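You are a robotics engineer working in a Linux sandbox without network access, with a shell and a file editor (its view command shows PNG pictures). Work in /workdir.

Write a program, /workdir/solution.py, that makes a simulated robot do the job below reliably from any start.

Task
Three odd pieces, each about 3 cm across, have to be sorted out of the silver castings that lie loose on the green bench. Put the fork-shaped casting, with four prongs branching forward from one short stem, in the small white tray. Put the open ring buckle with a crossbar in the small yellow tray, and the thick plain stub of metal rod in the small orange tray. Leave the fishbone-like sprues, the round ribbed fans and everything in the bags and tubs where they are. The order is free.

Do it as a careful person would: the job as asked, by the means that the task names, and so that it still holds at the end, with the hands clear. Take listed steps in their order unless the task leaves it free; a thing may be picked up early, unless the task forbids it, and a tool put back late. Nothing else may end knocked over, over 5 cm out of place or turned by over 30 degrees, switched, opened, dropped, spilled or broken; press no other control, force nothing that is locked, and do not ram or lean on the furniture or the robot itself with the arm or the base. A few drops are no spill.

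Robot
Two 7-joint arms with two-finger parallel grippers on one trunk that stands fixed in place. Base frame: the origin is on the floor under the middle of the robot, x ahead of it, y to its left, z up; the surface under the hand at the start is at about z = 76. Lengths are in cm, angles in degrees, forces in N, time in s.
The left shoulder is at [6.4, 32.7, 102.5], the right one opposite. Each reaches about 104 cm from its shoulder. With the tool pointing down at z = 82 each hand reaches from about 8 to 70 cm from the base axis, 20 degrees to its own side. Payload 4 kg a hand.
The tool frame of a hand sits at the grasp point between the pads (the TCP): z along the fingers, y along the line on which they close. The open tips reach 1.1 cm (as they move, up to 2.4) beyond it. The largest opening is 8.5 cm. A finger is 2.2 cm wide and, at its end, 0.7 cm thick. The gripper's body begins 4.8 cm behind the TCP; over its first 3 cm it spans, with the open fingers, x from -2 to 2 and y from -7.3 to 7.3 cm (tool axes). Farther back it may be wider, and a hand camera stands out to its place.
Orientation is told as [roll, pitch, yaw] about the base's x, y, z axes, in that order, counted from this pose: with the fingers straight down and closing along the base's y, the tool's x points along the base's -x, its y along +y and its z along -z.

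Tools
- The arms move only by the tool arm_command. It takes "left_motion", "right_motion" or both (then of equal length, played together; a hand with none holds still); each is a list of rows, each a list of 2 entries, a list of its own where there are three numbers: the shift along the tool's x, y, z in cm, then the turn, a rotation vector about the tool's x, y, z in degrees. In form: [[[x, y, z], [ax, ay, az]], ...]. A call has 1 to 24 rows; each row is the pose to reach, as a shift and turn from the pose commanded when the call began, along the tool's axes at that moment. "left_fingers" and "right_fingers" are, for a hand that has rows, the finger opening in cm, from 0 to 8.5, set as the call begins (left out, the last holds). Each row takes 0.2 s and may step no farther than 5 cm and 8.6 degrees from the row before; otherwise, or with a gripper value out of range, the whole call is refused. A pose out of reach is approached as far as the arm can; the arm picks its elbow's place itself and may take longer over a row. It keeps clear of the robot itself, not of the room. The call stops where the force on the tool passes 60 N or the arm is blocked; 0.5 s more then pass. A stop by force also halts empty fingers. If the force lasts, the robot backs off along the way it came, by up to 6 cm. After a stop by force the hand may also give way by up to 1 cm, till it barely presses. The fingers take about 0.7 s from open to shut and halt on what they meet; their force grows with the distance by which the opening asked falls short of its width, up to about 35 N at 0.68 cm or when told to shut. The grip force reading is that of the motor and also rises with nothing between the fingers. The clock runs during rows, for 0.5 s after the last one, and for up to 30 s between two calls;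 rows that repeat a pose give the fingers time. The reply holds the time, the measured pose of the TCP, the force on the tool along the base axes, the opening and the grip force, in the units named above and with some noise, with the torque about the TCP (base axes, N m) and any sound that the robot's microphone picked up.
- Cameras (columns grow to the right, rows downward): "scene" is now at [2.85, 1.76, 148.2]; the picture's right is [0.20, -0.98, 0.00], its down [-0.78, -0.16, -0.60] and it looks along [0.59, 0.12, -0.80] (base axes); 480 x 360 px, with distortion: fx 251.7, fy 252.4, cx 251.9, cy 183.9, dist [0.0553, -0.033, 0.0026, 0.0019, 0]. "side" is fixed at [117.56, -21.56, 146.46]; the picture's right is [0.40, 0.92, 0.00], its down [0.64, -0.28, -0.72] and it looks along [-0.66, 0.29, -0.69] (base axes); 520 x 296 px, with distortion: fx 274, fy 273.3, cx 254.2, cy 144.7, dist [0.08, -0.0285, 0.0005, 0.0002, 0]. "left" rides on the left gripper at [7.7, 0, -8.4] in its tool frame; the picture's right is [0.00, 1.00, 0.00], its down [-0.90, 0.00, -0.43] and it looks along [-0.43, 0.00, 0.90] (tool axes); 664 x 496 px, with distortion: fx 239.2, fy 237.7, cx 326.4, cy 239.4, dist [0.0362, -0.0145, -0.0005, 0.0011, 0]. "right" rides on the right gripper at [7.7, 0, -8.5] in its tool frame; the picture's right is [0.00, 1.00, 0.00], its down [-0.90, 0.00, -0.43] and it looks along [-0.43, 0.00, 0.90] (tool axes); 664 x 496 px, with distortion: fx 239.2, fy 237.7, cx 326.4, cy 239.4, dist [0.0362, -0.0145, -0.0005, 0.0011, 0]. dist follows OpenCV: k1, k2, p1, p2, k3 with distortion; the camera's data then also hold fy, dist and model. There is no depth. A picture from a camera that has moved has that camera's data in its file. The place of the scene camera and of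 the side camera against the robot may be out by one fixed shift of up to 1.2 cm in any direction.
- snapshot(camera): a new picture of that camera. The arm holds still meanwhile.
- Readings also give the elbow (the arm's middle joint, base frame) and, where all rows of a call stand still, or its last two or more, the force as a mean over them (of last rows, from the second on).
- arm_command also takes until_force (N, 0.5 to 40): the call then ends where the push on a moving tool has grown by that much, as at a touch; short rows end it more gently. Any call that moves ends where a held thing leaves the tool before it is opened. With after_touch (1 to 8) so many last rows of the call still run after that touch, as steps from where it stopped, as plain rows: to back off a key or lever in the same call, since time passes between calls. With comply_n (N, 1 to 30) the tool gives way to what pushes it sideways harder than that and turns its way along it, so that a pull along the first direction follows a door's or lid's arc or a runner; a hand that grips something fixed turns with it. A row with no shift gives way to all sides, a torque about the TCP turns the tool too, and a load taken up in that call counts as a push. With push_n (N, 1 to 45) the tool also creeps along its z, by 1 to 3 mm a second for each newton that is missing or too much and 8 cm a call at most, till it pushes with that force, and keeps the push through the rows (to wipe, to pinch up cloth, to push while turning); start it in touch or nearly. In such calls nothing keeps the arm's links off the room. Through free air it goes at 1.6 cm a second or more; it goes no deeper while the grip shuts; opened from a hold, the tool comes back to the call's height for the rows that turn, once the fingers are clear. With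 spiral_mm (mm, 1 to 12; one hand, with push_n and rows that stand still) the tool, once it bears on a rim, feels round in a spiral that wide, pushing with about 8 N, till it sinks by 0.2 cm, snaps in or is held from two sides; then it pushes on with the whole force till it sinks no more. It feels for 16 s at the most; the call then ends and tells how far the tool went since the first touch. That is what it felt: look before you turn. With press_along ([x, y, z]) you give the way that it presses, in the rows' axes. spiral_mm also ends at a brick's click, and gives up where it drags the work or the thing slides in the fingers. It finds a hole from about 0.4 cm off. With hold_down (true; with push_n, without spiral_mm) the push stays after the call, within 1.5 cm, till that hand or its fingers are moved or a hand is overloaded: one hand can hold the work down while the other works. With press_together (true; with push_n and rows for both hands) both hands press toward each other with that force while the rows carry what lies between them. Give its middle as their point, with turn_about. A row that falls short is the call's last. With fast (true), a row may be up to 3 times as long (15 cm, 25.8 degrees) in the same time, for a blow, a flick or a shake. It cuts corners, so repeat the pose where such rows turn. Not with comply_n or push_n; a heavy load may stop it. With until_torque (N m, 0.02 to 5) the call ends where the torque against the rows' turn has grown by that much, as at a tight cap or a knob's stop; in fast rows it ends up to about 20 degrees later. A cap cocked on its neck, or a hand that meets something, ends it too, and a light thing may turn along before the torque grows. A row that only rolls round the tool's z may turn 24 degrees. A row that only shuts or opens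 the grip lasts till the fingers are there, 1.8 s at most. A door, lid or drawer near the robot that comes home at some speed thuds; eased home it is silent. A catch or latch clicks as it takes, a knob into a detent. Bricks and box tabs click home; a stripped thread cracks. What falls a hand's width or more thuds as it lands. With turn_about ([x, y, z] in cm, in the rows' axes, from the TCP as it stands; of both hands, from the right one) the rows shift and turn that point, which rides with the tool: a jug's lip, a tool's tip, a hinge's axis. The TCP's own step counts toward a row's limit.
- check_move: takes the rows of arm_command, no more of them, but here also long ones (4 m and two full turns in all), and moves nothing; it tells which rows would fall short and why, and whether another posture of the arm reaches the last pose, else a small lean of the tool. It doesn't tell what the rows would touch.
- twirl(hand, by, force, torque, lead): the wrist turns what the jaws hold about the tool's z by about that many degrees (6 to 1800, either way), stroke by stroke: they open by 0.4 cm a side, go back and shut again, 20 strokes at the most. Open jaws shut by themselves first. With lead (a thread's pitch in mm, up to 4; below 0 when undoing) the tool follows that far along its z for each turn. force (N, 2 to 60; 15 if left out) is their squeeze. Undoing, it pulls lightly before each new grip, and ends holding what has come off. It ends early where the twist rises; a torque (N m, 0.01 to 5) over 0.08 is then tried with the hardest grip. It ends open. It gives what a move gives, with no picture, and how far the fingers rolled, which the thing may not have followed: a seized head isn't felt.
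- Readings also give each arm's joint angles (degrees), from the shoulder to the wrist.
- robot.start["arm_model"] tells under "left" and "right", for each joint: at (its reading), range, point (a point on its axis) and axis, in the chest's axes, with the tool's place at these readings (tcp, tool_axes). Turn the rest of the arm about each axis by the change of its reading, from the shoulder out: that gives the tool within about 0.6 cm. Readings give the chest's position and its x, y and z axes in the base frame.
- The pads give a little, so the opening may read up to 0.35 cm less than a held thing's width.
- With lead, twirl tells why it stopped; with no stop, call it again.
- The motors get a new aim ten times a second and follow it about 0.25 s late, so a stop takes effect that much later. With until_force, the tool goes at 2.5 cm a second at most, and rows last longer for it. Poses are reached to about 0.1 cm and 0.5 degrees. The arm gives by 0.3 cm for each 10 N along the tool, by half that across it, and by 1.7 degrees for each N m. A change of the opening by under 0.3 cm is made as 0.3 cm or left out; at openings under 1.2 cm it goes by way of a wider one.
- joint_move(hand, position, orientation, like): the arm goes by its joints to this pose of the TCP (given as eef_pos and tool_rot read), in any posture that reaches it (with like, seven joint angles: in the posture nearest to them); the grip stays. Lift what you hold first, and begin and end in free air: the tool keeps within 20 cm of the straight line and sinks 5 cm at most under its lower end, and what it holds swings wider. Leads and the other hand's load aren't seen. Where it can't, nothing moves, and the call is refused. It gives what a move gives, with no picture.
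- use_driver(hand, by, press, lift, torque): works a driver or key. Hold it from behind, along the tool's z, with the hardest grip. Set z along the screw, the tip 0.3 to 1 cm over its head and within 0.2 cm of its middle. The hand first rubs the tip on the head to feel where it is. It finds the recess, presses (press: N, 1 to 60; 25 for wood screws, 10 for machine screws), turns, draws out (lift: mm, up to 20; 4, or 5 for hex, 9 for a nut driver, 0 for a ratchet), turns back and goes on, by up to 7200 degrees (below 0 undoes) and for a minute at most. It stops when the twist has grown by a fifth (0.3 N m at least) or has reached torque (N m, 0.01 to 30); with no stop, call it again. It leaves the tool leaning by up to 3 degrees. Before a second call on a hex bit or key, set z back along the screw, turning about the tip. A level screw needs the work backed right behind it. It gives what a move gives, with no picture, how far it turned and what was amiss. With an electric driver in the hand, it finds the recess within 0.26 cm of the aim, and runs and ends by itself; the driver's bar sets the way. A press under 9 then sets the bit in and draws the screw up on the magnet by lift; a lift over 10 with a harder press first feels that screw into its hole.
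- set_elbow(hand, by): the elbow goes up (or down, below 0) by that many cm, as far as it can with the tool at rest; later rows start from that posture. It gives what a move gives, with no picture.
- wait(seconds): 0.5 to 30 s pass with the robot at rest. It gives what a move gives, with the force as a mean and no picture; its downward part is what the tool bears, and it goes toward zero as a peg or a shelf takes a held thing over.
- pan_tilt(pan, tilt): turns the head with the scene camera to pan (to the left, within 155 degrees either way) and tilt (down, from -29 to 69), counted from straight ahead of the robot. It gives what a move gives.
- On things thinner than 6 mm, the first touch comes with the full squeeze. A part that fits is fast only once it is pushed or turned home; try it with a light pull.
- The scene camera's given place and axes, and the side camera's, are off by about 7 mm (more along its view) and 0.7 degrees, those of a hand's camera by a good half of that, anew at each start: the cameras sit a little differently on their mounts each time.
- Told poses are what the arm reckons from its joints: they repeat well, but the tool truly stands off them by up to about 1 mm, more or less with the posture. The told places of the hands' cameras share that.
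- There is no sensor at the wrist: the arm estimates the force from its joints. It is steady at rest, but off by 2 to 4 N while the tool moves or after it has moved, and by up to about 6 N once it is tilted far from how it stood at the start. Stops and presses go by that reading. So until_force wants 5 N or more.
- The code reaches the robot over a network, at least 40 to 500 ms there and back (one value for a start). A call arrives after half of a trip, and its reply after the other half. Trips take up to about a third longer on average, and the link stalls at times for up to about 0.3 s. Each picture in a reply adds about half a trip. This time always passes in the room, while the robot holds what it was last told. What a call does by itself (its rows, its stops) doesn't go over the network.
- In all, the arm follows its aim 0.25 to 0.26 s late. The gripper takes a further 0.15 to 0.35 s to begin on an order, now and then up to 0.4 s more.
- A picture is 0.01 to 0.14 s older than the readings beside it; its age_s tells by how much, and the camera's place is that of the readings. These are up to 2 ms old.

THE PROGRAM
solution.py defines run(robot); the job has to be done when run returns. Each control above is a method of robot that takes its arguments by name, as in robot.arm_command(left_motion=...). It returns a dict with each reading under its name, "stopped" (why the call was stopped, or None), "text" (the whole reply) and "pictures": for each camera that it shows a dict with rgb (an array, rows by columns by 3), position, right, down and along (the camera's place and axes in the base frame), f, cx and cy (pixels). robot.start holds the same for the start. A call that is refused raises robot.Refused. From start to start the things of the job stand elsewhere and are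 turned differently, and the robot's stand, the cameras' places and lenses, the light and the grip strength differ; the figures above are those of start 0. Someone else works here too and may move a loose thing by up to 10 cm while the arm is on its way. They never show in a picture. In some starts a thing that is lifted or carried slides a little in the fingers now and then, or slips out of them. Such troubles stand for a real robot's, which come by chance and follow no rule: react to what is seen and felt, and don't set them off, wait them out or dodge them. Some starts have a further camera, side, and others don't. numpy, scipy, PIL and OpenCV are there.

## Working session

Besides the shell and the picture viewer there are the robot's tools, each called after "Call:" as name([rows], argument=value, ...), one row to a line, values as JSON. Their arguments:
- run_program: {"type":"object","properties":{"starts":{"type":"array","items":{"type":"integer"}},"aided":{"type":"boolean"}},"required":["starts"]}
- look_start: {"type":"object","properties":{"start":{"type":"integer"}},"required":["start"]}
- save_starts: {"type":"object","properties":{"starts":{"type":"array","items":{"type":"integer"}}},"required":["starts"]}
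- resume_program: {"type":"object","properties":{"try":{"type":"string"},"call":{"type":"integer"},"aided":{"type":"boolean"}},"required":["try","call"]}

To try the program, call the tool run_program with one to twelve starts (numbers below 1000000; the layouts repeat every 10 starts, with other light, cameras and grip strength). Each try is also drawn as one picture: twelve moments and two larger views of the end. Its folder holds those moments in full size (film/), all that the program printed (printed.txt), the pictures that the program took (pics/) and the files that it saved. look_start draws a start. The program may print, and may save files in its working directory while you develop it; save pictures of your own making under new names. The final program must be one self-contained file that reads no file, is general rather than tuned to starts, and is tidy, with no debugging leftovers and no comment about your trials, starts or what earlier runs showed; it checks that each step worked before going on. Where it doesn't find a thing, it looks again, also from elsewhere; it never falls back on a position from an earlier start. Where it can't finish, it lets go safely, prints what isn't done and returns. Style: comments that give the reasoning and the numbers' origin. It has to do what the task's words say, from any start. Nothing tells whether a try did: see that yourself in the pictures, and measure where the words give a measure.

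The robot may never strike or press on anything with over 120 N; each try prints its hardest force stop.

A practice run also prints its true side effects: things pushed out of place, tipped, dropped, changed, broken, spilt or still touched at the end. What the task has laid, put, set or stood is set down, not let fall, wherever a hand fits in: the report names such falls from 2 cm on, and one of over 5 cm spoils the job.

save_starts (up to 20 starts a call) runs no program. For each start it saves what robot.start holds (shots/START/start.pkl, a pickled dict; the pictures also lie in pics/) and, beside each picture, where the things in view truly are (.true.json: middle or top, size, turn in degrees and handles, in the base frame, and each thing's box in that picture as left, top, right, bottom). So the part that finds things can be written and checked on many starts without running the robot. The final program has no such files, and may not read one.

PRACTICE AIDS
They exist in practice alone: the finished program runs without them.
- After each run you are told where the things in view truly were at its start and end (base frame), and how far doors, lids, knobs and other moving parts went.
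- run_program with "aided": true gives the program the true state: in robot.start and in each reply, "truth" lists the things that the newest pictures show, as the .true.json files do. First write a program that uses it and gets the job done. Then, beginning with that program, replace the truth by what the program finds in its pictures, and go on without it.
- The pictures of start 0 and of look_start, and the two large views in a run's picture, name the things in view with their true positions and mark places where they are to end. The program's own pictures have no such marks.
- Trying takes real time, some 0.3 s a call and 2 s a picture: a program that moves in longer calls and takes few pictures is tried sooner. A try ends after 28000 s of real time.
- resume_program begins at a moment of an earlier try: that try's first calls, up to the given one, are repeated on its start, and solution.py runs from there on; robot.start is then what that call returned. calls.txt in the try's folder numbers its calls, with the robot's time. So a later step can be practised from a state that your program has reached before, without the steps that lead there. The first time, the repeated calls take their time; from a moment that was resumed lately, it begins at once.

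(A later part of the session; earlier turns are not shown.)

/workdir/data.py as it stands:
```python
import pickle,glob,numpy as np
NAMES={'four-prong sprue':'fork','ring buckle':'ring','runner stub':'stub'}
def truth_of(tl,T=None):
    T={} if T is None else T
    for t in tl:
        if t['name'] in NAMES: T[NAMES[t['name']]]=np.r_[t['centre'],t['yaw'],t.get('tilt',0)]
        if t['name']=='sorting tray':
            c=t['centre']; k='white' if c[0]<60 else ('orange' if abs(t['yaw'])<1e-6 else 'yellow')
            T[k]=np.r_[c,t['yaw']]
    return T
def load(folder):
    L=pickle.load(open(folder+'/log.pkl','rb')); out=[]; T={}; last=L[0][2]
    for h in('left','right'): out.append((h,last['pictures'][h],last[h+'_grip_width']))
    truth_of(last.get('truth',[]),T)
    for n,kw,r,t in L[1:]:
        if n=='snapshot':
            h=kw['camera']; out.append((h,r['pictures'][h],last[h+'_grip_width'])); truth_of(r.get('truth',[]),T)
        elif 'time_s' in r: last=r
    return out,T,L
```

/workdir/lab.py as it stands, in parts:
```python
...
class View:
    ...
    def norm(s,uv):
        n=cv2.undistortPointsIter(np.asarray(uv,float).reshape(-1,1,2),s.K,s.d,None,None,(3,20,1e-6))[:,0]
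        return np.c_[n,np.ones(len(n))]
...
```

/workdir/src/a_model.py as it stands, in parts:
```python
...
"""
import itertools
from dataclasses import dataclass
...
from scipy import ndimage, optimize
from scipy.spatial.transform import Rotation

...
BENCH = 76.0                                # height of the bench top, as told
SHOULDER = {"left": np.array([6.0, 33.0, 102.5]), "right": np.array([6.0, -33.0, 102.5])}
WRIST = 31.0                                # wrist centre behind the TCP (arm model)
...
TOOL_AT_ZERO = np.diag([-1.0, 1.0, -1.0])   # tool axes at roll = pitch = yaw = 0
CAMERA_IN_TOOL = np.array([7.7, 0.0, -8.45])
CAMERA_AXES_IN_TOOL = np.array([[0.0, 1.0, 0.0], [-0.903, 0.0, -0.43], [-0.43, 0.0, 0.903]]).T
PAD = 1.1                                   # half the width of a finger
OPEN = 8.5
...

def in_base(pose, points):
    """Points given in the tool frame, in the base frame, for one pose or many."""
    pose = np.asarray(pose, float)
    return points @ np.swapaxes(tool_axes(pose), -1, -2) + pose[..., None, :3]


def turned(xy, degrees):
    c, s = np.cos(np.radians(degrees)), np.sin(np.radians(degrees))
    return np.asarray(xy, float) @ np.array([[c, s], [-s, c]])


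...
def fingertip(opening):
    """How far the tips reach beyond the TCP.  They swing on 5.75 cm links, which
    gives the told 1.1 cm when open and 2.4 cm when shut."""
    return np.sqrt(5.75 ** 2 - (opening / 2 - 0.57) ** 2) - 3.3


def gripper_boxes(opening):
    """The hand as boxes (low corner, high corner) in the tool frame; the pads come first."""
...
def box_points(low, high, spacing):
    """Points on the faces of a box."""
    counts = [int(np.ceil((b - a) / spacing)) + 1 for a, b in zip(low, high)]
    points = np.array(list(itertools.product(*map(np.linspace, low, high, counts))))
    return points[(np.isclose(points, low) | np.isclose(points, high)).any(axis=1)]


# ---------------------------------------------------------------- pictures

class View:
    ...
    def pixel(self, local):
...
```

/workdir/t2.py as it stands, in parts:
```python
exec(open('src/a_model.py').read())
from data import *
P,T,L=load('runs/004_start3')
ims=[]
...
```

View /workdir/view/a.png

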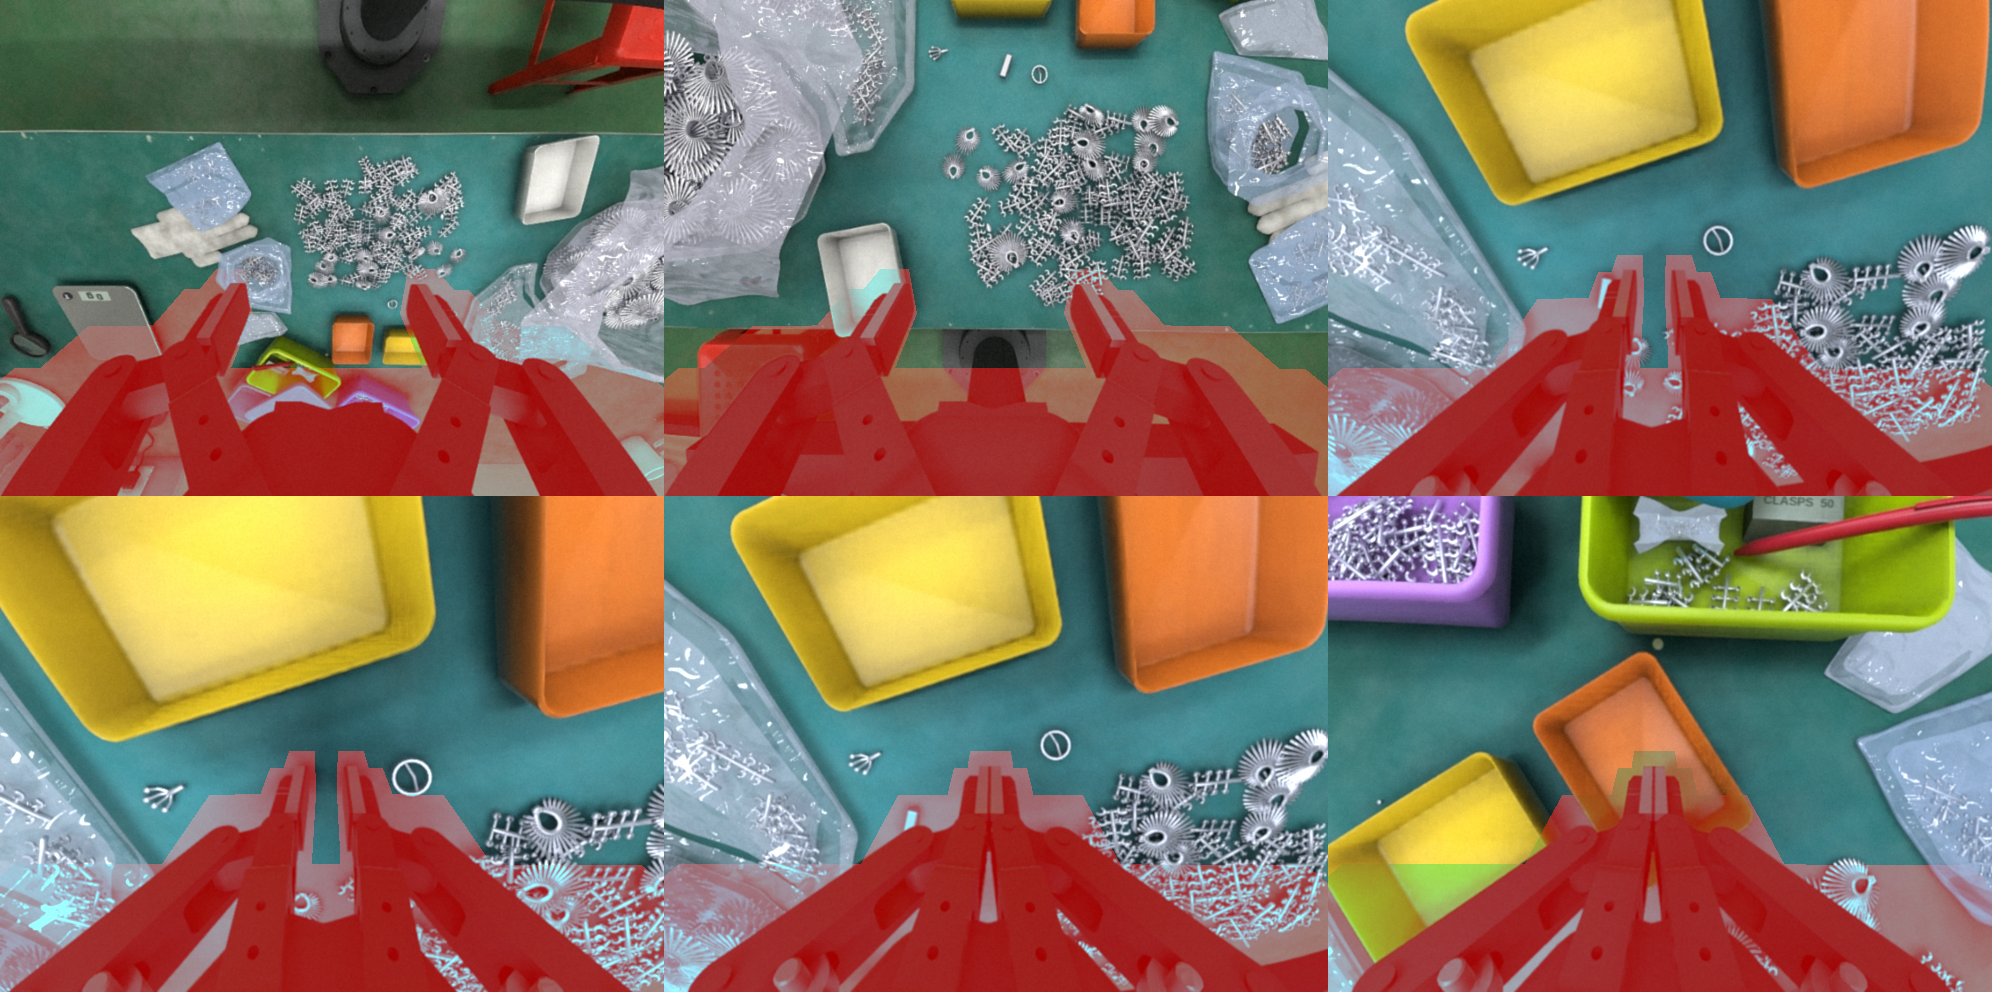

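```bash
cd /workdir; python3 - <<'E'
s=open('src/a_model.py').read()
s=s.replace('''CAMERA_IN_TOOL = np.array([7.7, 0.0, -8.45])
CAMERA_AXES_IN_TOOL = np.array([[0.0, 1.0, 0.0], [-0.903, 0.0, -0.43], [-0.43, 0.0, 0.903]]).T
''','')
s=s[:s.index('# ---------------------------------------------------------------- pictures')]
s=s.replace('''def in_base(pose''','''def tool_frame(readings, hand):
    """The measured place and axes of a hand."""
    turn = Rotation.from_euler("xyz", readings[hand + "_tool_rot"], degrees=True)
    return np.array(readings[hand + "_eef_pos"], float), turn.as_matrix() @ TOOL_AT_ZERO


def in_base(pose''')
open('src/a_model.py','w').write(s)
d=open('data.py').read().replace("last[h+'_grip_width']","last")
open('data.py','w').write(d)
E
cat > src/b_view.py <<'E'
# ---------------------------------------------------------------- pictures

class View:
    """A picture of a hand camera with its geometry."""

    def __init__(self, hand, picture, readings, error=np.zeros(6)):
        self.hand = hand
        self.rgb = np.ascontiguousarray(picture["rgb"], np.uint8)
        self.lens = np.array([[picture["f"], 0, picture["cx"]],
                              [0, picture.get("fy", picture["f"]), picture["cy"]], [0, 0, 1]])
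        self.dist = np.array(picture.get("dist", [0] * 5), float)
        u, _, v = np.linalg.svd(np.array([picture[k] for k in ("right", "down", "along")], float).T)
        self.told = np.array(picture["position"], float), u @ v
        self.tool = tool_frame(readings, hand)
        self.opening = readings[hand + "_grip_width"]
        self.correct(error)

    def mounted(self, error):
        """The camera's place and axes if its mount is off by a shift and a turn."""
        position, axes = self.told
        return position + axes @ error[:3], axes @ Rotation.from_rotvec(error[3:], degrees=True).as_matrix()

    def correct(self, error):
        """Adopt a mount error, and mark the pixels that the hand itself leaves clear."""
        self.position, self.axes = self.mounted(error)
        covered = np.zeros(self.rgb.shape[:2], np.uint8)
        for low, high in gripper_boxes(self.opening)[:-2]:
            points = box_points(low - 0.15, high + 0.15, 2.0) @ self.tool[1].T + self.tool[0]
            cv2.fillConvexPoly(covered, cv2.convexHull(self.project(points).astype(np.int32)), 1)
        self.clear = covered == 0

    def project(self, points):
        local = (points - self.position) @ self.axes
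        depth = np.maximum(local[..., 2], 1e-3)
        x, y = local[..., 0] / depth, local[..., 1] / depth
        r2 = np.minimum(x * x + y * y, 4)       # past the picture's corner the polynomial folds back
        k1, k2, p1, p2, k3 = self.dist
        gain = 1 + r2 * (k1 + r2 * (k2 + r2 * k3))
        u = x * gain + 2 * p1 * x * y + p2 * (r2 + 2 * x * x)
        v = y * gain + 2 * p2 * x * y + p1 * (r2 + 2 * y * y)
        return np.clip(np.stack([u, v], -1) * np.diag(self.lens)[:2] + self.lens[:2, 2], -9999, 9999)

    def sample(self, image, points):
        """The image's values where an array of points appears; zero outside the picture."""
        uv = self.project(points).astype(np.float32)
        rows = uv.reshape(uv.shape[0], -1, 2)
        values = cv2.remap(image.astype(np.float32), rows[..., 0], rows[..., 1], cv2.INTER_LINEAR)
        return values.reshape(uv.shape[:-1] + image.shape[2:])


def plane(centre, half, step, z):
    """A level grid of points round a centre; axis 0 runs along x, axis 1 along y."""
    nx, ny = np.round(np.broadcast_to(half, 2) / step).astype(int)
    x, y = np.meshgrid(np.arange(-nx, nx + 1) * step, np.arange(-ny, ny + 1) * step, indexing="ij")
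    return np.stack([x + centre[0], y + centre[1], np.full(x.shape, float(z))], -1)


def mount_errors(views):
    """Each hand camera sits some millimetres off its told place, which is too much for a
    2 mm wire.  Find the errors with which the sight lines to matching features meet."""
    grid = plane(AREA_MIDDLE, AREA_HALF, 0.1, BENCH + 0.5)
    sift, features = cv2.SIFT_create(1500), []
    for view in views:
        # Seen from above, a feature looks the same in every picture.
        top = view.sample(cv2.cvtColor(view.rgb, cv2.COLOR_RGB2GRAY), grid).astype(np.uint8)
        mask = cv2.erode((view.sample(view.clear, grid) > 0.99).astype(np.uint8), np.ones((13, 13)))
        keys, looks = sift.detectAndCompute(top, mask)
        if len(keys) > 5:
            places = grid[0, 0] + 0.1 * np.array([[k.pt[1], k.pt[0], 0] for k in keys])
            lines = (places - view.position) @ view.axes
            features.append((view, places, looks, lines / np.linalg.norm(lines, axis=1, keepdims=True)))
    pairs = []
    for i, j in itertools.combinations(range(len(features)), 2):
        (_, places_i, looks_i, lines_i), (_, places_j, looks_j, lines_j) = features[i], features[j]
        near = (distance.cdist(places_i, places_j) < 3.5).astype(np.uint8)
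        matches = [(m[0].queryIdx, m[0].trainIdx) for m in cv2.BFMatcher().knnMatch(looks_i, looks_j, 2, near)
                   if len(m) == 2 and m[0].distance < min(250, 0.7 * m[1].distance)]
        if len(matches) > 5:
            a, b = np.array(matches).T
            pairs.append((i, j, lines_i[a], lines_j[b]))

    def misses(errors, heights=False):
        error = dict(zip(HANDS, errors.reshape(2, 6)))
        cameras = [f[0].mounted(error[f[0].hand]) for f in features]
        out = [errors / 0.4]                    # the told size of the errors, cm and degrees
        H=[]
        for i, j, a, b in pairs:
            a, b, base = a @ cameras[i][1].T, b @ cameras[j][1].T, cameras[j][0] - cameras[i][0]
            across_a, across_b = np.cross(base, a), np.cross(base, b)
            angle = (across_a * b).sum(1) / np.sqrt((across_a ** 2 + across_b ** 2).sum(1))
            out.append(angle / 0.001)           # a quarter of a pixel
            if heights:
                n=np.cross(a,b); la=(across_b*n).sum(1)/(n*n).sum(1); H.append(cameras[i][0]+a*la[:,None])
        if heights: return np.concatenate(H),np.concatenate(out[1:])
        return np.concatenate(out)

    errors = np.zeros(12)
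    for loss in ("soft_l1", "cauchy"):
        errors = optimize.least_squares(misses, errors, loss=loss).x
    global DBG; DBG=misses,errors
    return dict(zip(HANDS, errors.reshape(2, 6)))
E
python3 - <<'E'
s=open('/workdir/src/a_model.py').read()
s=s.replace("from scipy.spatial.transform","from scipy.spatial import distance\nfrom scipy.spatial.transform")
s=s.replace('''SHOULDER =''','''HANDS = ("left", "right")
AREA_MIDDLE, AREA_HALF = (65.0, 0.0), (40.0, 45.0)   # the part of the bench that the hands reach
SHOULDER =''',1)
open('/workdir/src/a_model.py','w').write(s)
E
cat > t3.py <<'E'
import time
for f in('a_model','b_view'): exec(open(f'src/{f}.py').read())
from data import *
np.set_printoptions(suppress=True,linewidth=200)
for s in range(20,30):
    P,T,L=load(f'runs/006_start{s}')
    V=[View(*p) for p in P]; t=time.time()
    e=mount_errors(V); H,r=DBG[0](DBG[1],True); ok=abs(r)<1.5
    print(s,round(time.time()-t,1),len(r),np.median(abs(r)).round(2),e['left'].round(2),e['right'].round(2),np.percentile(H[ok,2],[2,5,10,25,50]).round(2))
E
python3 t3.py
```

```text
20 6.6 1444 0.87 [ 0.03  0.45 -0.25  0.17 -0.25 -0.06] [ 0.53 -0.12 -0.25  0.42 -0.32  0.27] [75.74 75.94 76.07 76.25 76.46]
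21 6.7 1751 0.69 [ 0.23  0.39 -0.13 -0.21 -0.36  0.02] [ 0.49 -0.03  0.94 -0.1  -0.5  -0.24] [75.47 75.67 75.82 76.01 76.25]
22 5.6 1000 0.53 [ 0.34 -0.31 -0.22 -0.05 -0.2   0.04] [-0.03  0.13 -0.47 -0.32  0.11  0.13] [76.03 76.12 76.2  76.36 76.59]
23 6.7 1186 0.8 [ 0.31  0.42  1.03 -0.64  0.02  0.19] [ 0.07  0.24  0.35 -0.5  -0.15 -0.04] [75.62 75.84 75.99 76.2  76.42]
24 6.4 996 0.85 [-0.15 -0.02 -0.67 -0.62  0.06  0.09] [-0.14 -0.32 -0.26 -0.13  0.3   0.08] [76.17 76.32 76.41 76.59 76.84]
25 4.7 1221 0.54 [0.15 0.01 0.1  0.04 0.07 0.08] [ 0.15 -0.07  0.11 -0.31  0.19  0.28] [75.91 75.98 76.05 76.21 76.44]
26 5.3 1376 0.61 [ 0.17  0.2  -0.1   0.14  0.22 -0.04] [ 0.    0.57 -0.21 -0.08  0.41  0.14] [76.32 76.43 76.52 76.73 76.99]
27 5.1 1035 0.62 [ 0.23 -0.19 -0.03  0.46  0.21  0.65] [ 0.04  0.36  0.64 -0.33  0.05 -0.19] [75.75 75.86 75.94 76.13 76.39]
28 5.3 1254 0.62 [ 0.09 -0.16  0.32  0.09  0.53 -0.39] [-0.19 -0.08  1.44 -0.56  0.33  0.01] [75.87 75.98 76.05 76.23 76.47]
29 4.8 1585 0.69 [-0.03 -0.38 -0.59 -0.59  0.28 -0.02] [-0.08  0.17 -0.47 -0.25 -0.18 -0.16] [76.14 76.23 76.32 76.49 76.7 ]
```

```bash
cd /workdir; cat > t4.py <<'E'
import time,pickle,os
for f in('a_model','b_view'): exec(open(f'src/{f}.py').read())
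from data import *
np.set_printoptions(suppress=True,linewidth=200)
def pairs_of(views):
    grid = plane(AREA_MIDDLE, AREA_HALF, 0.1, BENCH + 0.5)
    sift, features = cv2.SIFT_create(1500,enable_precise_upscale=True), []
    for view in views:
        top = view.sample(cv2.cvtColor(view.rgb, cv2.COLOR_RGB2GRAY), grid).astype(np.uint8)
        mask = cv2.erode((view.sample(view.clear, grid) > 0.99).astype(np.uint8), np.ones((13, 13)))
        keys, looks = sift.detectAndCompute(top, mask)
        places = grid[0, 0] + 0.1 * np.array([[k.pt[1], k.pt[0], 0] for k in keys])
        lines = (places - view.position) @ view.axes
        features.append((view, places, looks, lines / np.linalg.norm(lines, axis=1, keepdims=True)))
    pairs = []
    for i, j in itertools.combinations(range(len(features)), 2):
        (_, places_i, looks_i, lines_i), (_, places_j, looks_j, lines_j) = features[i], features[j]
        near = (distance.cdist(places_i, places_j) < 3.5).astype(np.uint8)
        matches = [(m[0].queryIdx, m[0].trainIdx) for m in cv2.BFMatcher().knnMatch(looks_i, looks_j, 2, near)
                   if len(m) == 2 and m[0].distance < min(250, 0.7 * m[1].distance)]
        if len(matches) > 5:
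            a, b = np.array(matches).T
            pairs.append((i, j, lines_i[a], lines_j[b]))
    return pairs
if __name__=='__main__':
  for s in range(20,30):
    P,T,L=load(f'runs/006_start{s}')
    V=[View(*p) for p in P]; pairs=pairs_of(V)
    def misses(x,mode,heights=False):
        error = dict(zip(HANDS, x[:12].reshape(2, 6))); out=[x[:12]/.4]
        fs={'left':np.ones(3),'right':np.ones(3)}
        if mode=='f':
            fs={'left':np.r_[1+x[12],1+x[12],1],'right':np.r_[1+x[13],1+x[13],1]}; out.append(x[12:]/.02)
        cam=[v.mounted(error[v.hand]) for v in V]
        if mode=='pose':
            d=x[12:].reshape(-1,6); out.append((d/[.05,.05,.05,.05,.05,.05]).ravel())
            cam=[(p+k[:3],Rotation.from_rotvec(k[3:],degrees=True).as_matrix()@R) for (p,R),k in zip(cam,d)]
        n0=len(out);H=[]
        for i,j,a,b in pairs:
            a, b, base = (a*fs[V[i].hand]) @ cam[i][1].T, (b*fs[V[j].hand]) @ cam[j][1].T, cam[j][0] - cam[i][0]
            aa, ab = np.cross(base, a), np.cross(base, b)
            out.append((aa * b).sum(1) / np.sqrt((aa ** 2 + ab ** 2).sum(1))/.001)
            if heights: n=np.cross(a,b); la=(ab*n).sum(1)/(n*n).sum(1); H.append(cam[i][0]+a*la[:,None])
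        if heights: return np.concatenate(H),np.concatenate(out[n0:])
        return np.concatenate(out)
    x0=optimize.least_squares(misses,np.zeros(12),loss='soft_l1',args=('',)).x
    for mode,n in(('',0),('f',2)):
        x=optimize.least_squares(misses,np.r_[x0,np.zeros(n)],loss='cauchy',args=(mode,),x_scale='jac').x
        H,r=misses(x,mode,True); ok=abs(r)<1.5
        print(s,mode.ljust(4),len(r),np.median(abs(r)).round(2),x[:6].round(2),x[6:12].round(2),x[12:14].round(4),np.percentile(H[ok,2],[5,25,50]).round(2))
E
python3 t4.py
```

```text
20      1432 0.92 [ 0.02  0.44 -0.29  0.12 -0.23 -0.07] [ 0.51 -0.14 -0.3   0.38 -0.31  0.25] [] [75.97 76.31 76.54]
20 f    1432 0.87 [-0.02  0.25 -0.8  -0.12 -0.23  0.  ] [ 0.56 -0.22 -0.94  0.27 -0.35  0.25] [-0.0177 -0.0225] [75.82 76.19 76.44]
21      1684 0.76 [ 0.24  0.38 -0.13 -0.24 -0.37  0.03] [ 0.5  -0.05  0.93 -0.13 -0.51 -0.27] [] [75.69 75.99 76.26]
21 f    1684 0.76 [ 0.24  0.4  -0.05 -0.2  -0.37  0.03] [ 0.49 -0.06  0.83 -0.15 -0.5  -0.27] [ 0.0024 -0.0033] [75.69 76.   76.27]
22      976 0.58 [ 0.35 -0.33 -0.22 -0.07 -0.22  0.04] [-0.05  0.1  -0.48 -0.36  0.12  0.13] [] [76.12 76.38 76.6 ]
22 f    976 0.57 [ 0.36 -0.39 -0.42 -0.16 -0.24  0.05] [-0.01  0.13 -0.36 -0.31  0.08  0.14] [-0.0059  0.0032] [76.08 76.34 76.57]
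23      1160 0.84 [ 0.33  0.47  0.99 -0.6   0.04  0.15] [ 0.04  0.29  0.28 -0.45 -0.12 -0.07] [] [75.95 76.27 76.5 ]
23 f    1160 0.85 [ 0.31  0.41  0.85 -0.67  0.03  0.17] [ 0.06  0.21 -0.23 -0.56 -0.15 -0.08] [-0.005  -0.0166] [75.89 76.22 76.45]
24      1002 0.87 [-0.14 -0.03 -0.66 -0.61  0.04  0.07] [-0.14 -0.32 -0.21 -0.12  0.3   0.07] [] [76.27 76.59 76.84]
24 f    1002 0.87 [-0.13 -0.02 -0.66 -0.61  0.04  0.07] [-0.13 -0.27  0.05 -0.03  0.28  0.09] [-0.      0.0082] [76.3  76.59 76.84]
25      1198 0.52 [0.16 0.02 0.1  0.05 0.07 0.08] [ 0.15 -0.06  0.1  -0.29  0.19  0.28] [] [75.98 76.22 76.45]
25 f    1198 0.5 [ 0.15 -0.04 -0.14 -0.03  0.06  0.09] [ 0.19 -0.11 -0.3  -0.37  0.13  0.27] [-0.0073 -0.0133] [75.92 76.17 76.4 ]
26      1372 0.62 [ 0.15  0.17 -0.04  0.11  0.25 -0.01] [ 0.02  0.56 -0.14 -0.06  0.36  0.19] [] [76.39 76.73 77.  ]
26 f    1372 0.62 [ 0.14  0.17 -0.18  0.11  0.25  0.  ] [ 0.01  0.58 -0.   -0.03  0.37  0.2 ] [-0.0041  0.0047] [76.4  76.74 76.99]
27      1038 0.59 [ 0.23 -0.18 -0.04  0.47  0.21  0.64] [ 0.08  0.39  0.64 -0.29  0.   -0.22] [] [75.85 76.13 76.38]
27 f    1038 0.58 [ 0.23 -0.13  0.24  0.56  0.22  0.62] [ 0.08  0.29  0.07 -0.45 -0.   -0.24] [ 0.0082 -0.0176] [75.85 76.15 76.41]
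28      1171 0.61 [ 0.09 -0.17  0.33  0.09  0.53 -0.4 ] [-0.19 -0.07  1.45 -0.55  0.35 -0.02] [] [75.97 76.24 76.47]
28 f    1171 0.6 [ 0.09 -0.2   0.21  0.04  0.52 -0.39] [-0.19 -0.1   1.25 -0.58  0.35 -0.03] [-0.0036 -0.0069] [75.96 76.22 76.45]
29      1591 0.72 [-0.03 -0.36 -0.59 -0.57  0.28 -0.02] [-0.1   0.19 -0.46 -0.22 -0.16 -0.15] [] [76.22 76.5  76.69]
29 f    1591 0.73 [-0.02 -0.38 -0.66 -0.58  0.26 -0.02] [-0.09  0.17 -0.58 -0.25 -0.18 -0.15] [-0.0023 -0.0041] [76.2  76.48 76.67]
```

```bash
cd /workdir; python3 - <<'E'
s=open('src/b_view.py').read()
a=s.index('    def misses(errors, heights=False)')
s=s[:a]+'''    def misses(errors):
        error = dict(zip(HANDS, errors.reshape(2, 6)))
        cameras = [f[0].mounted(error[f[0].hand]) for f in features]
        out = [errors / 0.4]                    # the told size of the errors, cm and degrees
        for i, j, a, b in pairs:
            a, b, base = a @ cameras[i][1].T, b @ cameras[j][1].T, cameras[j][0] - cameras[i][0]
            across_a, across_b, normal = np.cross(base, a), np.cross(base, b), np.cross(a, b)
            angle = (across_a * b).sum(1) / np.sqrt((across_a ** 2 + across_b ** 2).sum(1))
            height = cameras[i][0][2] + a[:, 2] * (across_b * normal).sum(1) / (normal ** 2).sum(1)
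            # Angles are good to about half a pixel.  They say little about depth, but most
            # features belong to loose castings and so lie some 5 mm over the bench.
            out += [angle / 0.002, (height - BENCH - 0.5) / 0.6]
        return np.concatenate(out)

    errors = np.zeros(12)
    for loss in ("soft_l1", "cauchy"):
        errors = optimize.least_squares(misses, errors, loss=loss, xtol=1e-3).x
    return dict(zip(HANDS, errors.reshape(2, 6)))
'''
s=s.replace("cv2.SIFT_create(1500)","cv2.SIFT_create(1500, enable_precise_upscale=True)")
open('src/b_view.py','w').write(s)
E
cat > t5.py <<'E'
import time,pickle
for f in('a_model','b_view'): exec(open(f'src/{f}.py').read())
from data import *
np.set_printoptions(suppress=True,linewidth=200)
def edge(v):
    out=[]
    g=v.rgb[...,1].astype(float)-v.rgb[...,0]
    xs=np.arange(.3,1.9,.01)
    for sg in(-1,1):
        ys=sg*(v.opening/2+np.linspace(.25,.5,5))
        Pn=np.stack(np.broadcast_arrays(xs[:,None],ys[None],fingertip(v.opening)),-1)@v.tool[1].T+v.tool[0]
        p=v.sample(g,Pn).mean(1); lo,hi=np.median(p[:30]),np.median(p[-30:])
        if hi-lo>25 and p[-40:].std()<6 and abs(lo)<12: out.append(xs[0]+.01*np.clip((hi-p)/(hi-lo),0,1).sum()-1.1)
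    return out
CAL={}
for f in [f'runs/006_start{s}' for s in range(20,30)]+['runs/004_start0','runs/004_start3']:
    P,T,L=load(f)
    V=[View(*p) for p in P]; t=time.time()
    e=mount_errors(V[:11 if '006' in f else 9]); CAL[f]=e
    for v in V: v.correct(e[v.hand])
    print(f[5:],round(time.time()-t,1),e['left'].round(2),e['right'].round(2),[np.round(sum([edge(v) for v in V if v.hand==h],[]),2).tolist() for h in HANDS])
pickle.dump(CAL,open('cal.pkl','wb'))
E
python3 t5.py
```

```text
006_start20 6.6 [ 0.01  0.45 -0.32  0.16 -0.23 -0.07] [ 0.57 -0.07 -0.3   0.49 -0.38  0.28] [[-0.06, -0.05, -0.07, -0.22], [-0.24, -0.18, -0.07]]
006_start21 8.1 [ 0.25  0.45 -0.19 -0.19 -0.39  0.01] [ 0.46  0.    0.86 -0.07 -0.48 -0.26] [[-0.17], [-0.1, -0.11, -0.19, -0.19, 0.24, -0.11]]
006_start22 6.0 [ 0.35 -0.34 -0.24 -0.09 -0.23  0.04] [-0.06  0.12 -0.46 -0.34  0.15  0.14] [[-0.3, 0.03, -0.41, -0.38], [-0.36, 0.06, 0.05, -0.28, -0.11]]
006_start23 5.5 [ 0.35  0.47  0.96 -0.6   0.    0.14] [ 0.04  0.33  0.25 -0.4  -0.12 -0.05] [[-0.12, -0.14, -0.12], [-0.13, -0.19, -0.22, -0.11, -0.15]]
006_start24 5.7 [-0.15 -0.12 -0.59 -0.64  0.    0.13] [ 0.02 -0.27 -0.05  0.02  0.11  0.06] [[0.17, 0.3, 0.17], [-0.42, -0.28, 0.08]]
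006_start25 6.3 [0.17 0.02 0.07 0.04 0.05 0.08] [ 0.14 -0.04  0.07 -0.29  0.19  0.27] [[-0.1, -0.23], [-0.31, -0.3, -0.11, -0.19, -0.16, -0.15]]
006_start26 6.5 [0.04 0.07 0.11 0.05 0.3  0.06] [0.05 0.58 0.04 0.05 0.35 0.29] [[0.07, -0.34, -0.39, -0.42, -0.31], [-0.23, -0.26, -0.28, -0.41, -0.44, -0.52]]
006_start27 6.2 [ 0.26 -0.18 -0.1   0.46  0.19  0.64] [ 0.01  0.42  0.55 -0.28  0.11 -0.23] [[-0.05, -0.17, -0.19, -0.14], [-0.1, 0.3, -0.17, -0.23, -0.15, -0.21]]
006_start28 6.1 [ 0.11 -0.11  0.26  0.15  0.51 -0.4 ] [-0.18 -0.    1.37 -0.47  0.31 -0.01] [[0.27, 0.26, -0.1, -0.17], [-0.25, -0.18, -0.23, -0.13]]
006_start29 5.2 [-0.05 -0.45 -0.54 -0.64  0.29  0.01] [-0.06  0.2  -0.36 -0.17 -0.18 -0.17] [[-0.14, -0.27], []]
004_start0 4.9 [0.6  0.37 0.44 0.09 0.   0.03] [-0.    0.2  -0.24  0.04 -0.14  0.25] [[0.08, -0.1, -0.04, -0.23, -0.18, -0.16, -0.12, -0.15, -0.07, -0.26, -0.18, -0.29, -0.19, -0.21, -0.08, -0.05, -0.08, -0.04, -0.15, -0.15, -0.18, -0.09, -0.17, -0.11, 0.28, -0.26, -0.32], [0.07, -0.2, -0.43, -0.4]]
004_start3 5.3 [ 0.15 -0.25 -0.09 -0.34 -0.27 -0.4 ] [ 0.02 -0.25 -0.69 -0.15 -0.1  -0.32] [[-0.09, -0.13, -0.08, -0.06, -0.01, 0.01, -0.04, 0.05, -0.11, -0.12, -0.14, -0.17, -0.2, -0.16, 0.01, 0.03, -0.05, 0.04, -0.11, -0.08, -0.1, 0.06, -0.05, 0.04, 0.04, 0.02, -0.02, -0.03, -0.09, -0.12, -0.13], [-0.18, -0.22, -0.15, -0.16]]
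```

```bash
cd /workdir; cat > t6.py <<'E'
import time,pickle
for f in('a_model','b_view'): exec(open(f'src/{f}.py').read())
from data import *
CAL=pickle.load(open('cal.pkl','rb')); ims=[]
for f,idx in(('runs/004_start3',[9,10,15,16]),('runs/004_start0',[9,10,15,16]),('runs/006_start26',[2,4,6,10])):
    P,T,L=load(f); row=[]
    for i in idx:
        v=View(*P[i],CAL[f][P[i][0]]); t=fingertip(v.opening); h=v.opening/2
        pts=np.array([[x,y,z] for x in(-1.1,1.1) for y in(h,h+.75) for z in(t,t-3.75)])
        uv=v.project(pts@v.tool[1].T+v.tool[0]); c=uv[4].astype(int)-[30,25]
        im=cv2.resize(v.rgb[c[1]:c[1]+70,c[0]:c[0]+70],None,fx=7,fy=7,interpolation=cv2.INTER_CUBIC); im=(255*(im/255)**.7).astype(np.uint8)
        for q in uv: cv2.circle(im,tuple(((q-c+.5)*7).astype(int)),3,(255,0,0),-1)
        row.append(im)
    ims.append(np.hstack(row))
cv2.imwrite('view/a.png',np.vstack(ims)[...,::-1])
E
python3 t6.py
```

```text
(no output)
```

View /workdir/view/a.png

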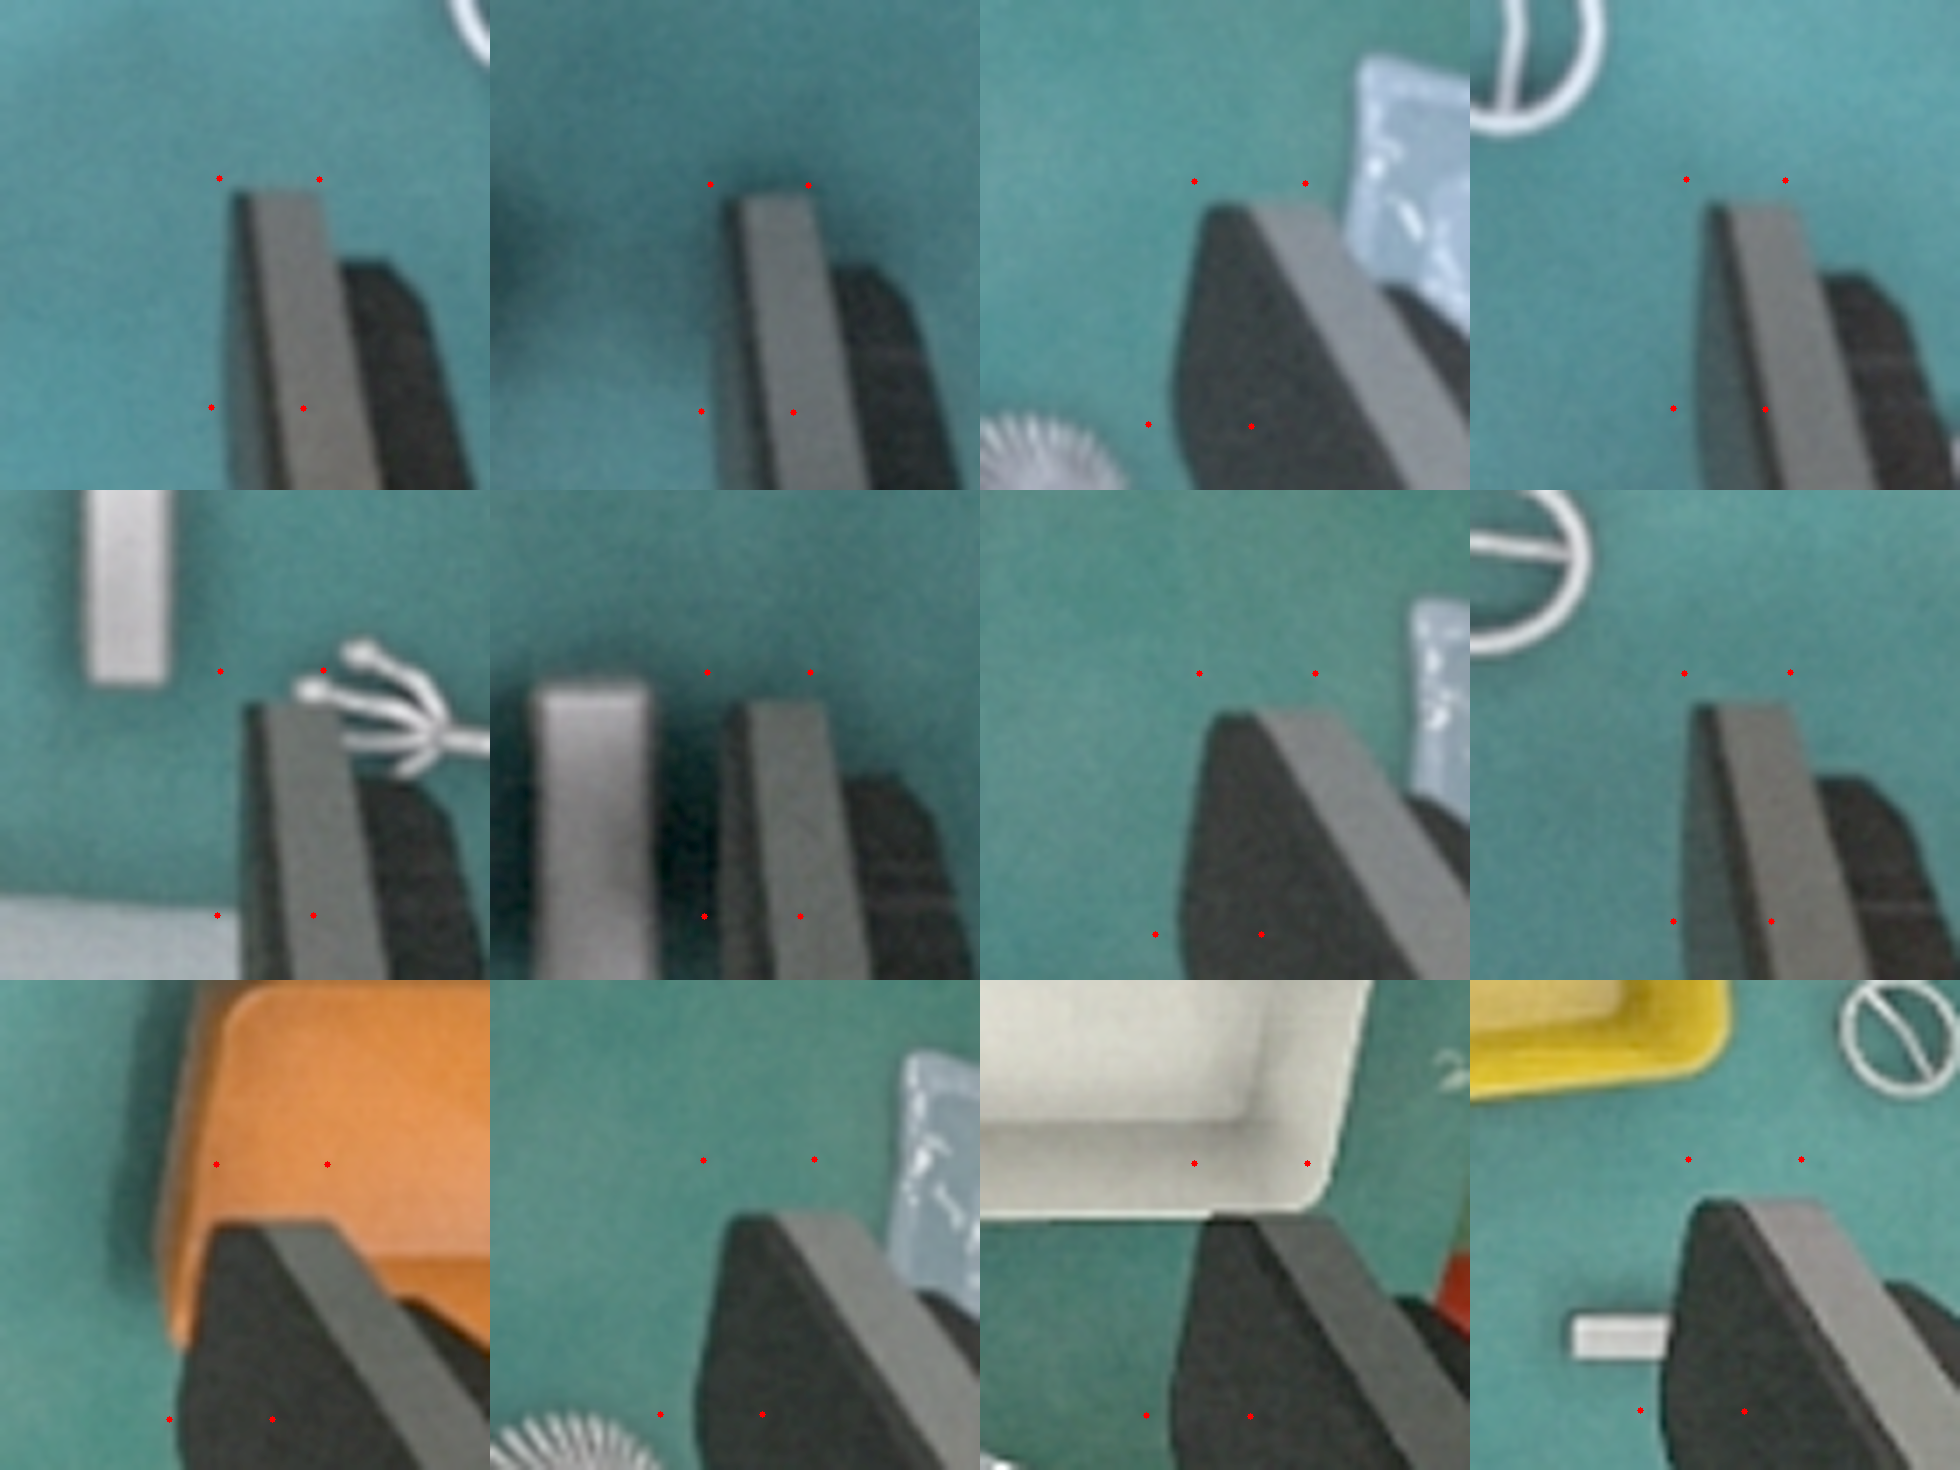

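```bash
cd /workdir; cat > src/c_find.py <<'E'
# ---------------------------------------------------------------- finding the pieces

def stroke(points, width):
    return np.array(points, float), width


def mirrored(strokes):
    return strokes + [(points * [1, -1], width) for points, width in strokes]


ROUND = np.radians(np.arange(0, 361, 15))
DRAWINGS = {
    "stub": [stroke([(-1.45, y), (1.45, y)], 0.12) for y in np.arange(-0.39, 0.4, 0.078)],
    "ring": [stroke(np.c_[1.1 * np.cos(ROUND), 0.92 * np.sin(ROUND)], 0.18), stroke([(-1.1, 0), (1.1, 0)], 0.13)],
    "fork": [stroke([(1.2, 0), (0.3, 0)], 0.26)] + mirrored([
        stroke([(0.35, 0), (0.2, 0.35), (-0.1, 0.58), (-0.55, 0.76)], 0.14), stroke([(-0.55, 0.76)] * 2, 0.32),
        stroke([(0.3, 0), (-0.2, 0.17), (-1.1, 0.23)], 0.14), stroke([(-1.1, 0.23)] * 2, 0.32)]),
}
TOP = {"stub": 0.7, "ring": 0.15, "fork": 0.2}
PERIOD = {"stub": 180, "ring": 180, "fork": 360}


@functools.lru_cache(None)
def drawing(kind):
    """A piece from above, 100 pixels to the cm; its long axis runs along axis 0."""
    image = np.zeros((501, 501), np.uint8)
    for points, width in DRAWINGS[kind]:
        cv2.polylines(image, [np.round(points[:, ::-1] * 100 + 250).astype(np.int32)], False, 255, int(width * 100))
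    return cv2.GaussianBlur(image.astype(np.float32), (0, 0), 5)


@functools.lru_cache(None)
def pattern(kind, yaw, step):
    """The drawing, turned and scaled for a top view, with some bare margin round it."""
    half = int(round(1.8 / step))
    warp = cv2.getRotationMatrix2D((250, 250), yaw, 0.01 / step)
    warp[:, 2] += half - 250
    return cv2.warpAffine(drawing(kind), warp, (2 * half + 1,) * 2)


def best_match(view, kind, centre, half, step, yaws, floor):
    grid = plane(centre, half + 1.8, step, floor + TOP[kind])
    silver = view.sample(view.rgb.min(axis=2), grid)
    clear = view.sample(view.clear, grid) > 0.99
    if clear.sum() < 50:
        return 0.0, centre, 0.0
    silver[~clear] = np.percentile(silver[clear], 30)
    scores = np.array([cv2.matchTemplate(silver, pattern(kind, int(yaw) % 360, step), cv2.TM_CCOEFF_NORMED) for yaw in yaws])
    k, i, j = np.unravel_index(scores.argmax(), scores.shape)
    margin = int(round(1.8 / step))
    return scores[k, i, j], grid[i + margin, j + margin, :2], yaws[k]
E
sed -i 's/^import itertools/import functools\nimport itertools/' src/a_model.py
cat > t7.py <<'E'
import time,pickle
for f in('a_model','b_view','c_find'): exec(open(f'src/{f}.py').read())
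from data import *
np.set_printoptions(suppress=True,linewidth=200)
CAL=pickle.load(open('cal.pkl','rb')); acc={k:[] for k in DRAWINGS}; OBS={}
for f in CAL:
    P,T,L=load(f); V=[View(*p,CAL[f][p[0]]) for p in P][:11 if '006' in f else 9]
    if '004' in f: T=truth_of(L[0][2]['truth'])
    line=''; OBS[f]=[]
    for k in DRAWINGS:
        if k not in T: continue
        E=[]
        for n,v in enumerate(V):
            s,c,y=best_match(v,k,T[k][:2],1.0,.04,np.arange(-8,9,2)+int(T[k][3]),76)
            if s>.7:
                E.append([s,*(c-T[k][:2]),y-T[k][3]]); OBS[f].append((n,k,v.project(np.r_[c,76+TOP[k]]),np.r_[T[k][:2],76+TOP[k]]))
                if np.linalg.norm(v.position-np.r_[c,76])<38:
                    g=plane((0,0),1.8,.02,76+TOP[k]); g[...,:2]=turned(g[...,:2],y)+c
                    im=v.sample(v.rgb.min(2),g); acc[k].append((im-np.median(im))/im.std())
        E=np.array(E)
        if len(E): line+=f' {k} n{len(E)} s{E[:,0].max():.2f} m{E[:,1:].mean(0).round(2)} sd{E[:,1:3].std(0).round(2)}'
    print(f[5:],line)
pickle.dump(OBS,open('obs.pkl','wb'))
n=lambda a:(255*(a-a.min())/(a.max()-a.min())).astype(np.uint8)
cv2.imwrite('view/a.png',cv2.resize(np.vstack([np.hstack([n(np.mean(acc[k],0)) for k in acc]),np.hstack([n(pattern(k,0,.02)) for k in acc])]),None,fx=2.5,fy=2.5))
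E
python3 t7.py
```

```text
006_start20  stub n10 s0.97 m[-0.06 -0.09 -0.2 ] sd[0.11 0.11] ring n8 s0.92 m[ 0.07 -0.    0.25] sd[0.05 0.15] fork n8 s0.92 m[ 0.08 -0.06 -1.25] sd[0.08 0.1 ]
006_start21  stub n10 s0.97 m[-0.   -0.12  0.  ] sd[0.12 0.12] ring n8 s0.91 m[ 0.11 -0.04 -0.25] sd[0.04 0.09] fork n9 s0.88 m[0.09 0.04 0.67] sd[0.08 0.07]
006_start22  stub n10 s0.97 m[-0.04  0.08  0.  ] sd[0.04 0.06] ring n8 s0.87 m[ 0.03 -0.    1.25] sd[0.14 0.18] fork n7 s0.89 m[ 0.   -0.02 -0.86] sd[0.06 0.09]
006_start23  stub n9 s0.96 m[-0.05  0.08  0.  ] sd[0.09 0.18] ring n8 s0.91 m[ 0.03  0.04 -0.25] sd[0.04 0.14] fork n8 s0.88 m[0.04 0.07 0.5 ] sd[0.07 0.09]
006_start24  stub n8 s0.96 m[ 0.04 -0.06  0.  ] sd[0.05 0.17] ring n7 s0.89 m[ 0.09 -0.23  0.  ] sd[0.12 0.16] fork n7 s0.90 m[ 0.1  -0.11  0.57] sd[0.08 0.06]
006_start25  stub n9 s0.96 m[0.02 0.07 0.22] sd[0.07 0.06] ring n8 s0.92 m[ 0.1  -0.06 -1.  ] sd[0.05 0.14] fork n9 s0.91 m[-0.03  0.05  0.22] sd[0.06 0.07]
006_start26  stub n8 s0.95 m[ 0.03 -0.15  0.  ] sd[0.06 0.06] ring n8 s0.90 m[ 0.14 -0.31 -0.25] sd[0.18 0.17] fork n9 s0.90 m[ 0.13 -0.09 -0.89] sd[0.09 0.08]
006_start27  stub n8 s0.96 m[-0.1   0.02  0.  ] sd[0.13 0.14] ring n8 s0.91 m[-0.02 -0.06 -0.25] sd[0.04 0.05] fork n7 s0.89 m[ 0.05 -0.09 -1.14] sd[0.08 0.09]
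006_start28  stub n7 s0.96 m[-0.03 -0.13  0.  ] sd[0.09 0.1 ] ring n5 s0.89 m[ 0.13  0.   -2.  ] sd[0.07 0.09] fork n8 s0.89 m[ 0.08  0.02 -0.5 ] sd[0.05 0.05]
006_start29  stub n7 s0.95 m[0.08 0.07 0.  ] sd[0.05 0.05] ring n4 s0.89 m[ 0.2  -0.05 -0.5 ] sd[0.14 0.11] fork n6 s0.92 m[ 0.14  0.   -1.33] sd[0.07 0.05]
004_start0  stub n8 s0.96 m[-0.1  -0.06 -0.25] sd[0.03 0.06] ring n8 s0.91 m[ 0.05 -0.11 -1.  ] sd[0.09 0.18] fork n6 s0.92 m[ 0.03 -0.01 -1.  ] sd[0.03 0.05]
004_start3  stub n7 s0.95 m[0.03 0.03 0.  ] sd[0.07 0.11] ring n8 s0.90 m[ 0.14 -0.06  0.  ] sd[0.06 0.06] fork n5 s0.86 m[0.06 0.03 0.4 ] sd[0.03 0.02]
```

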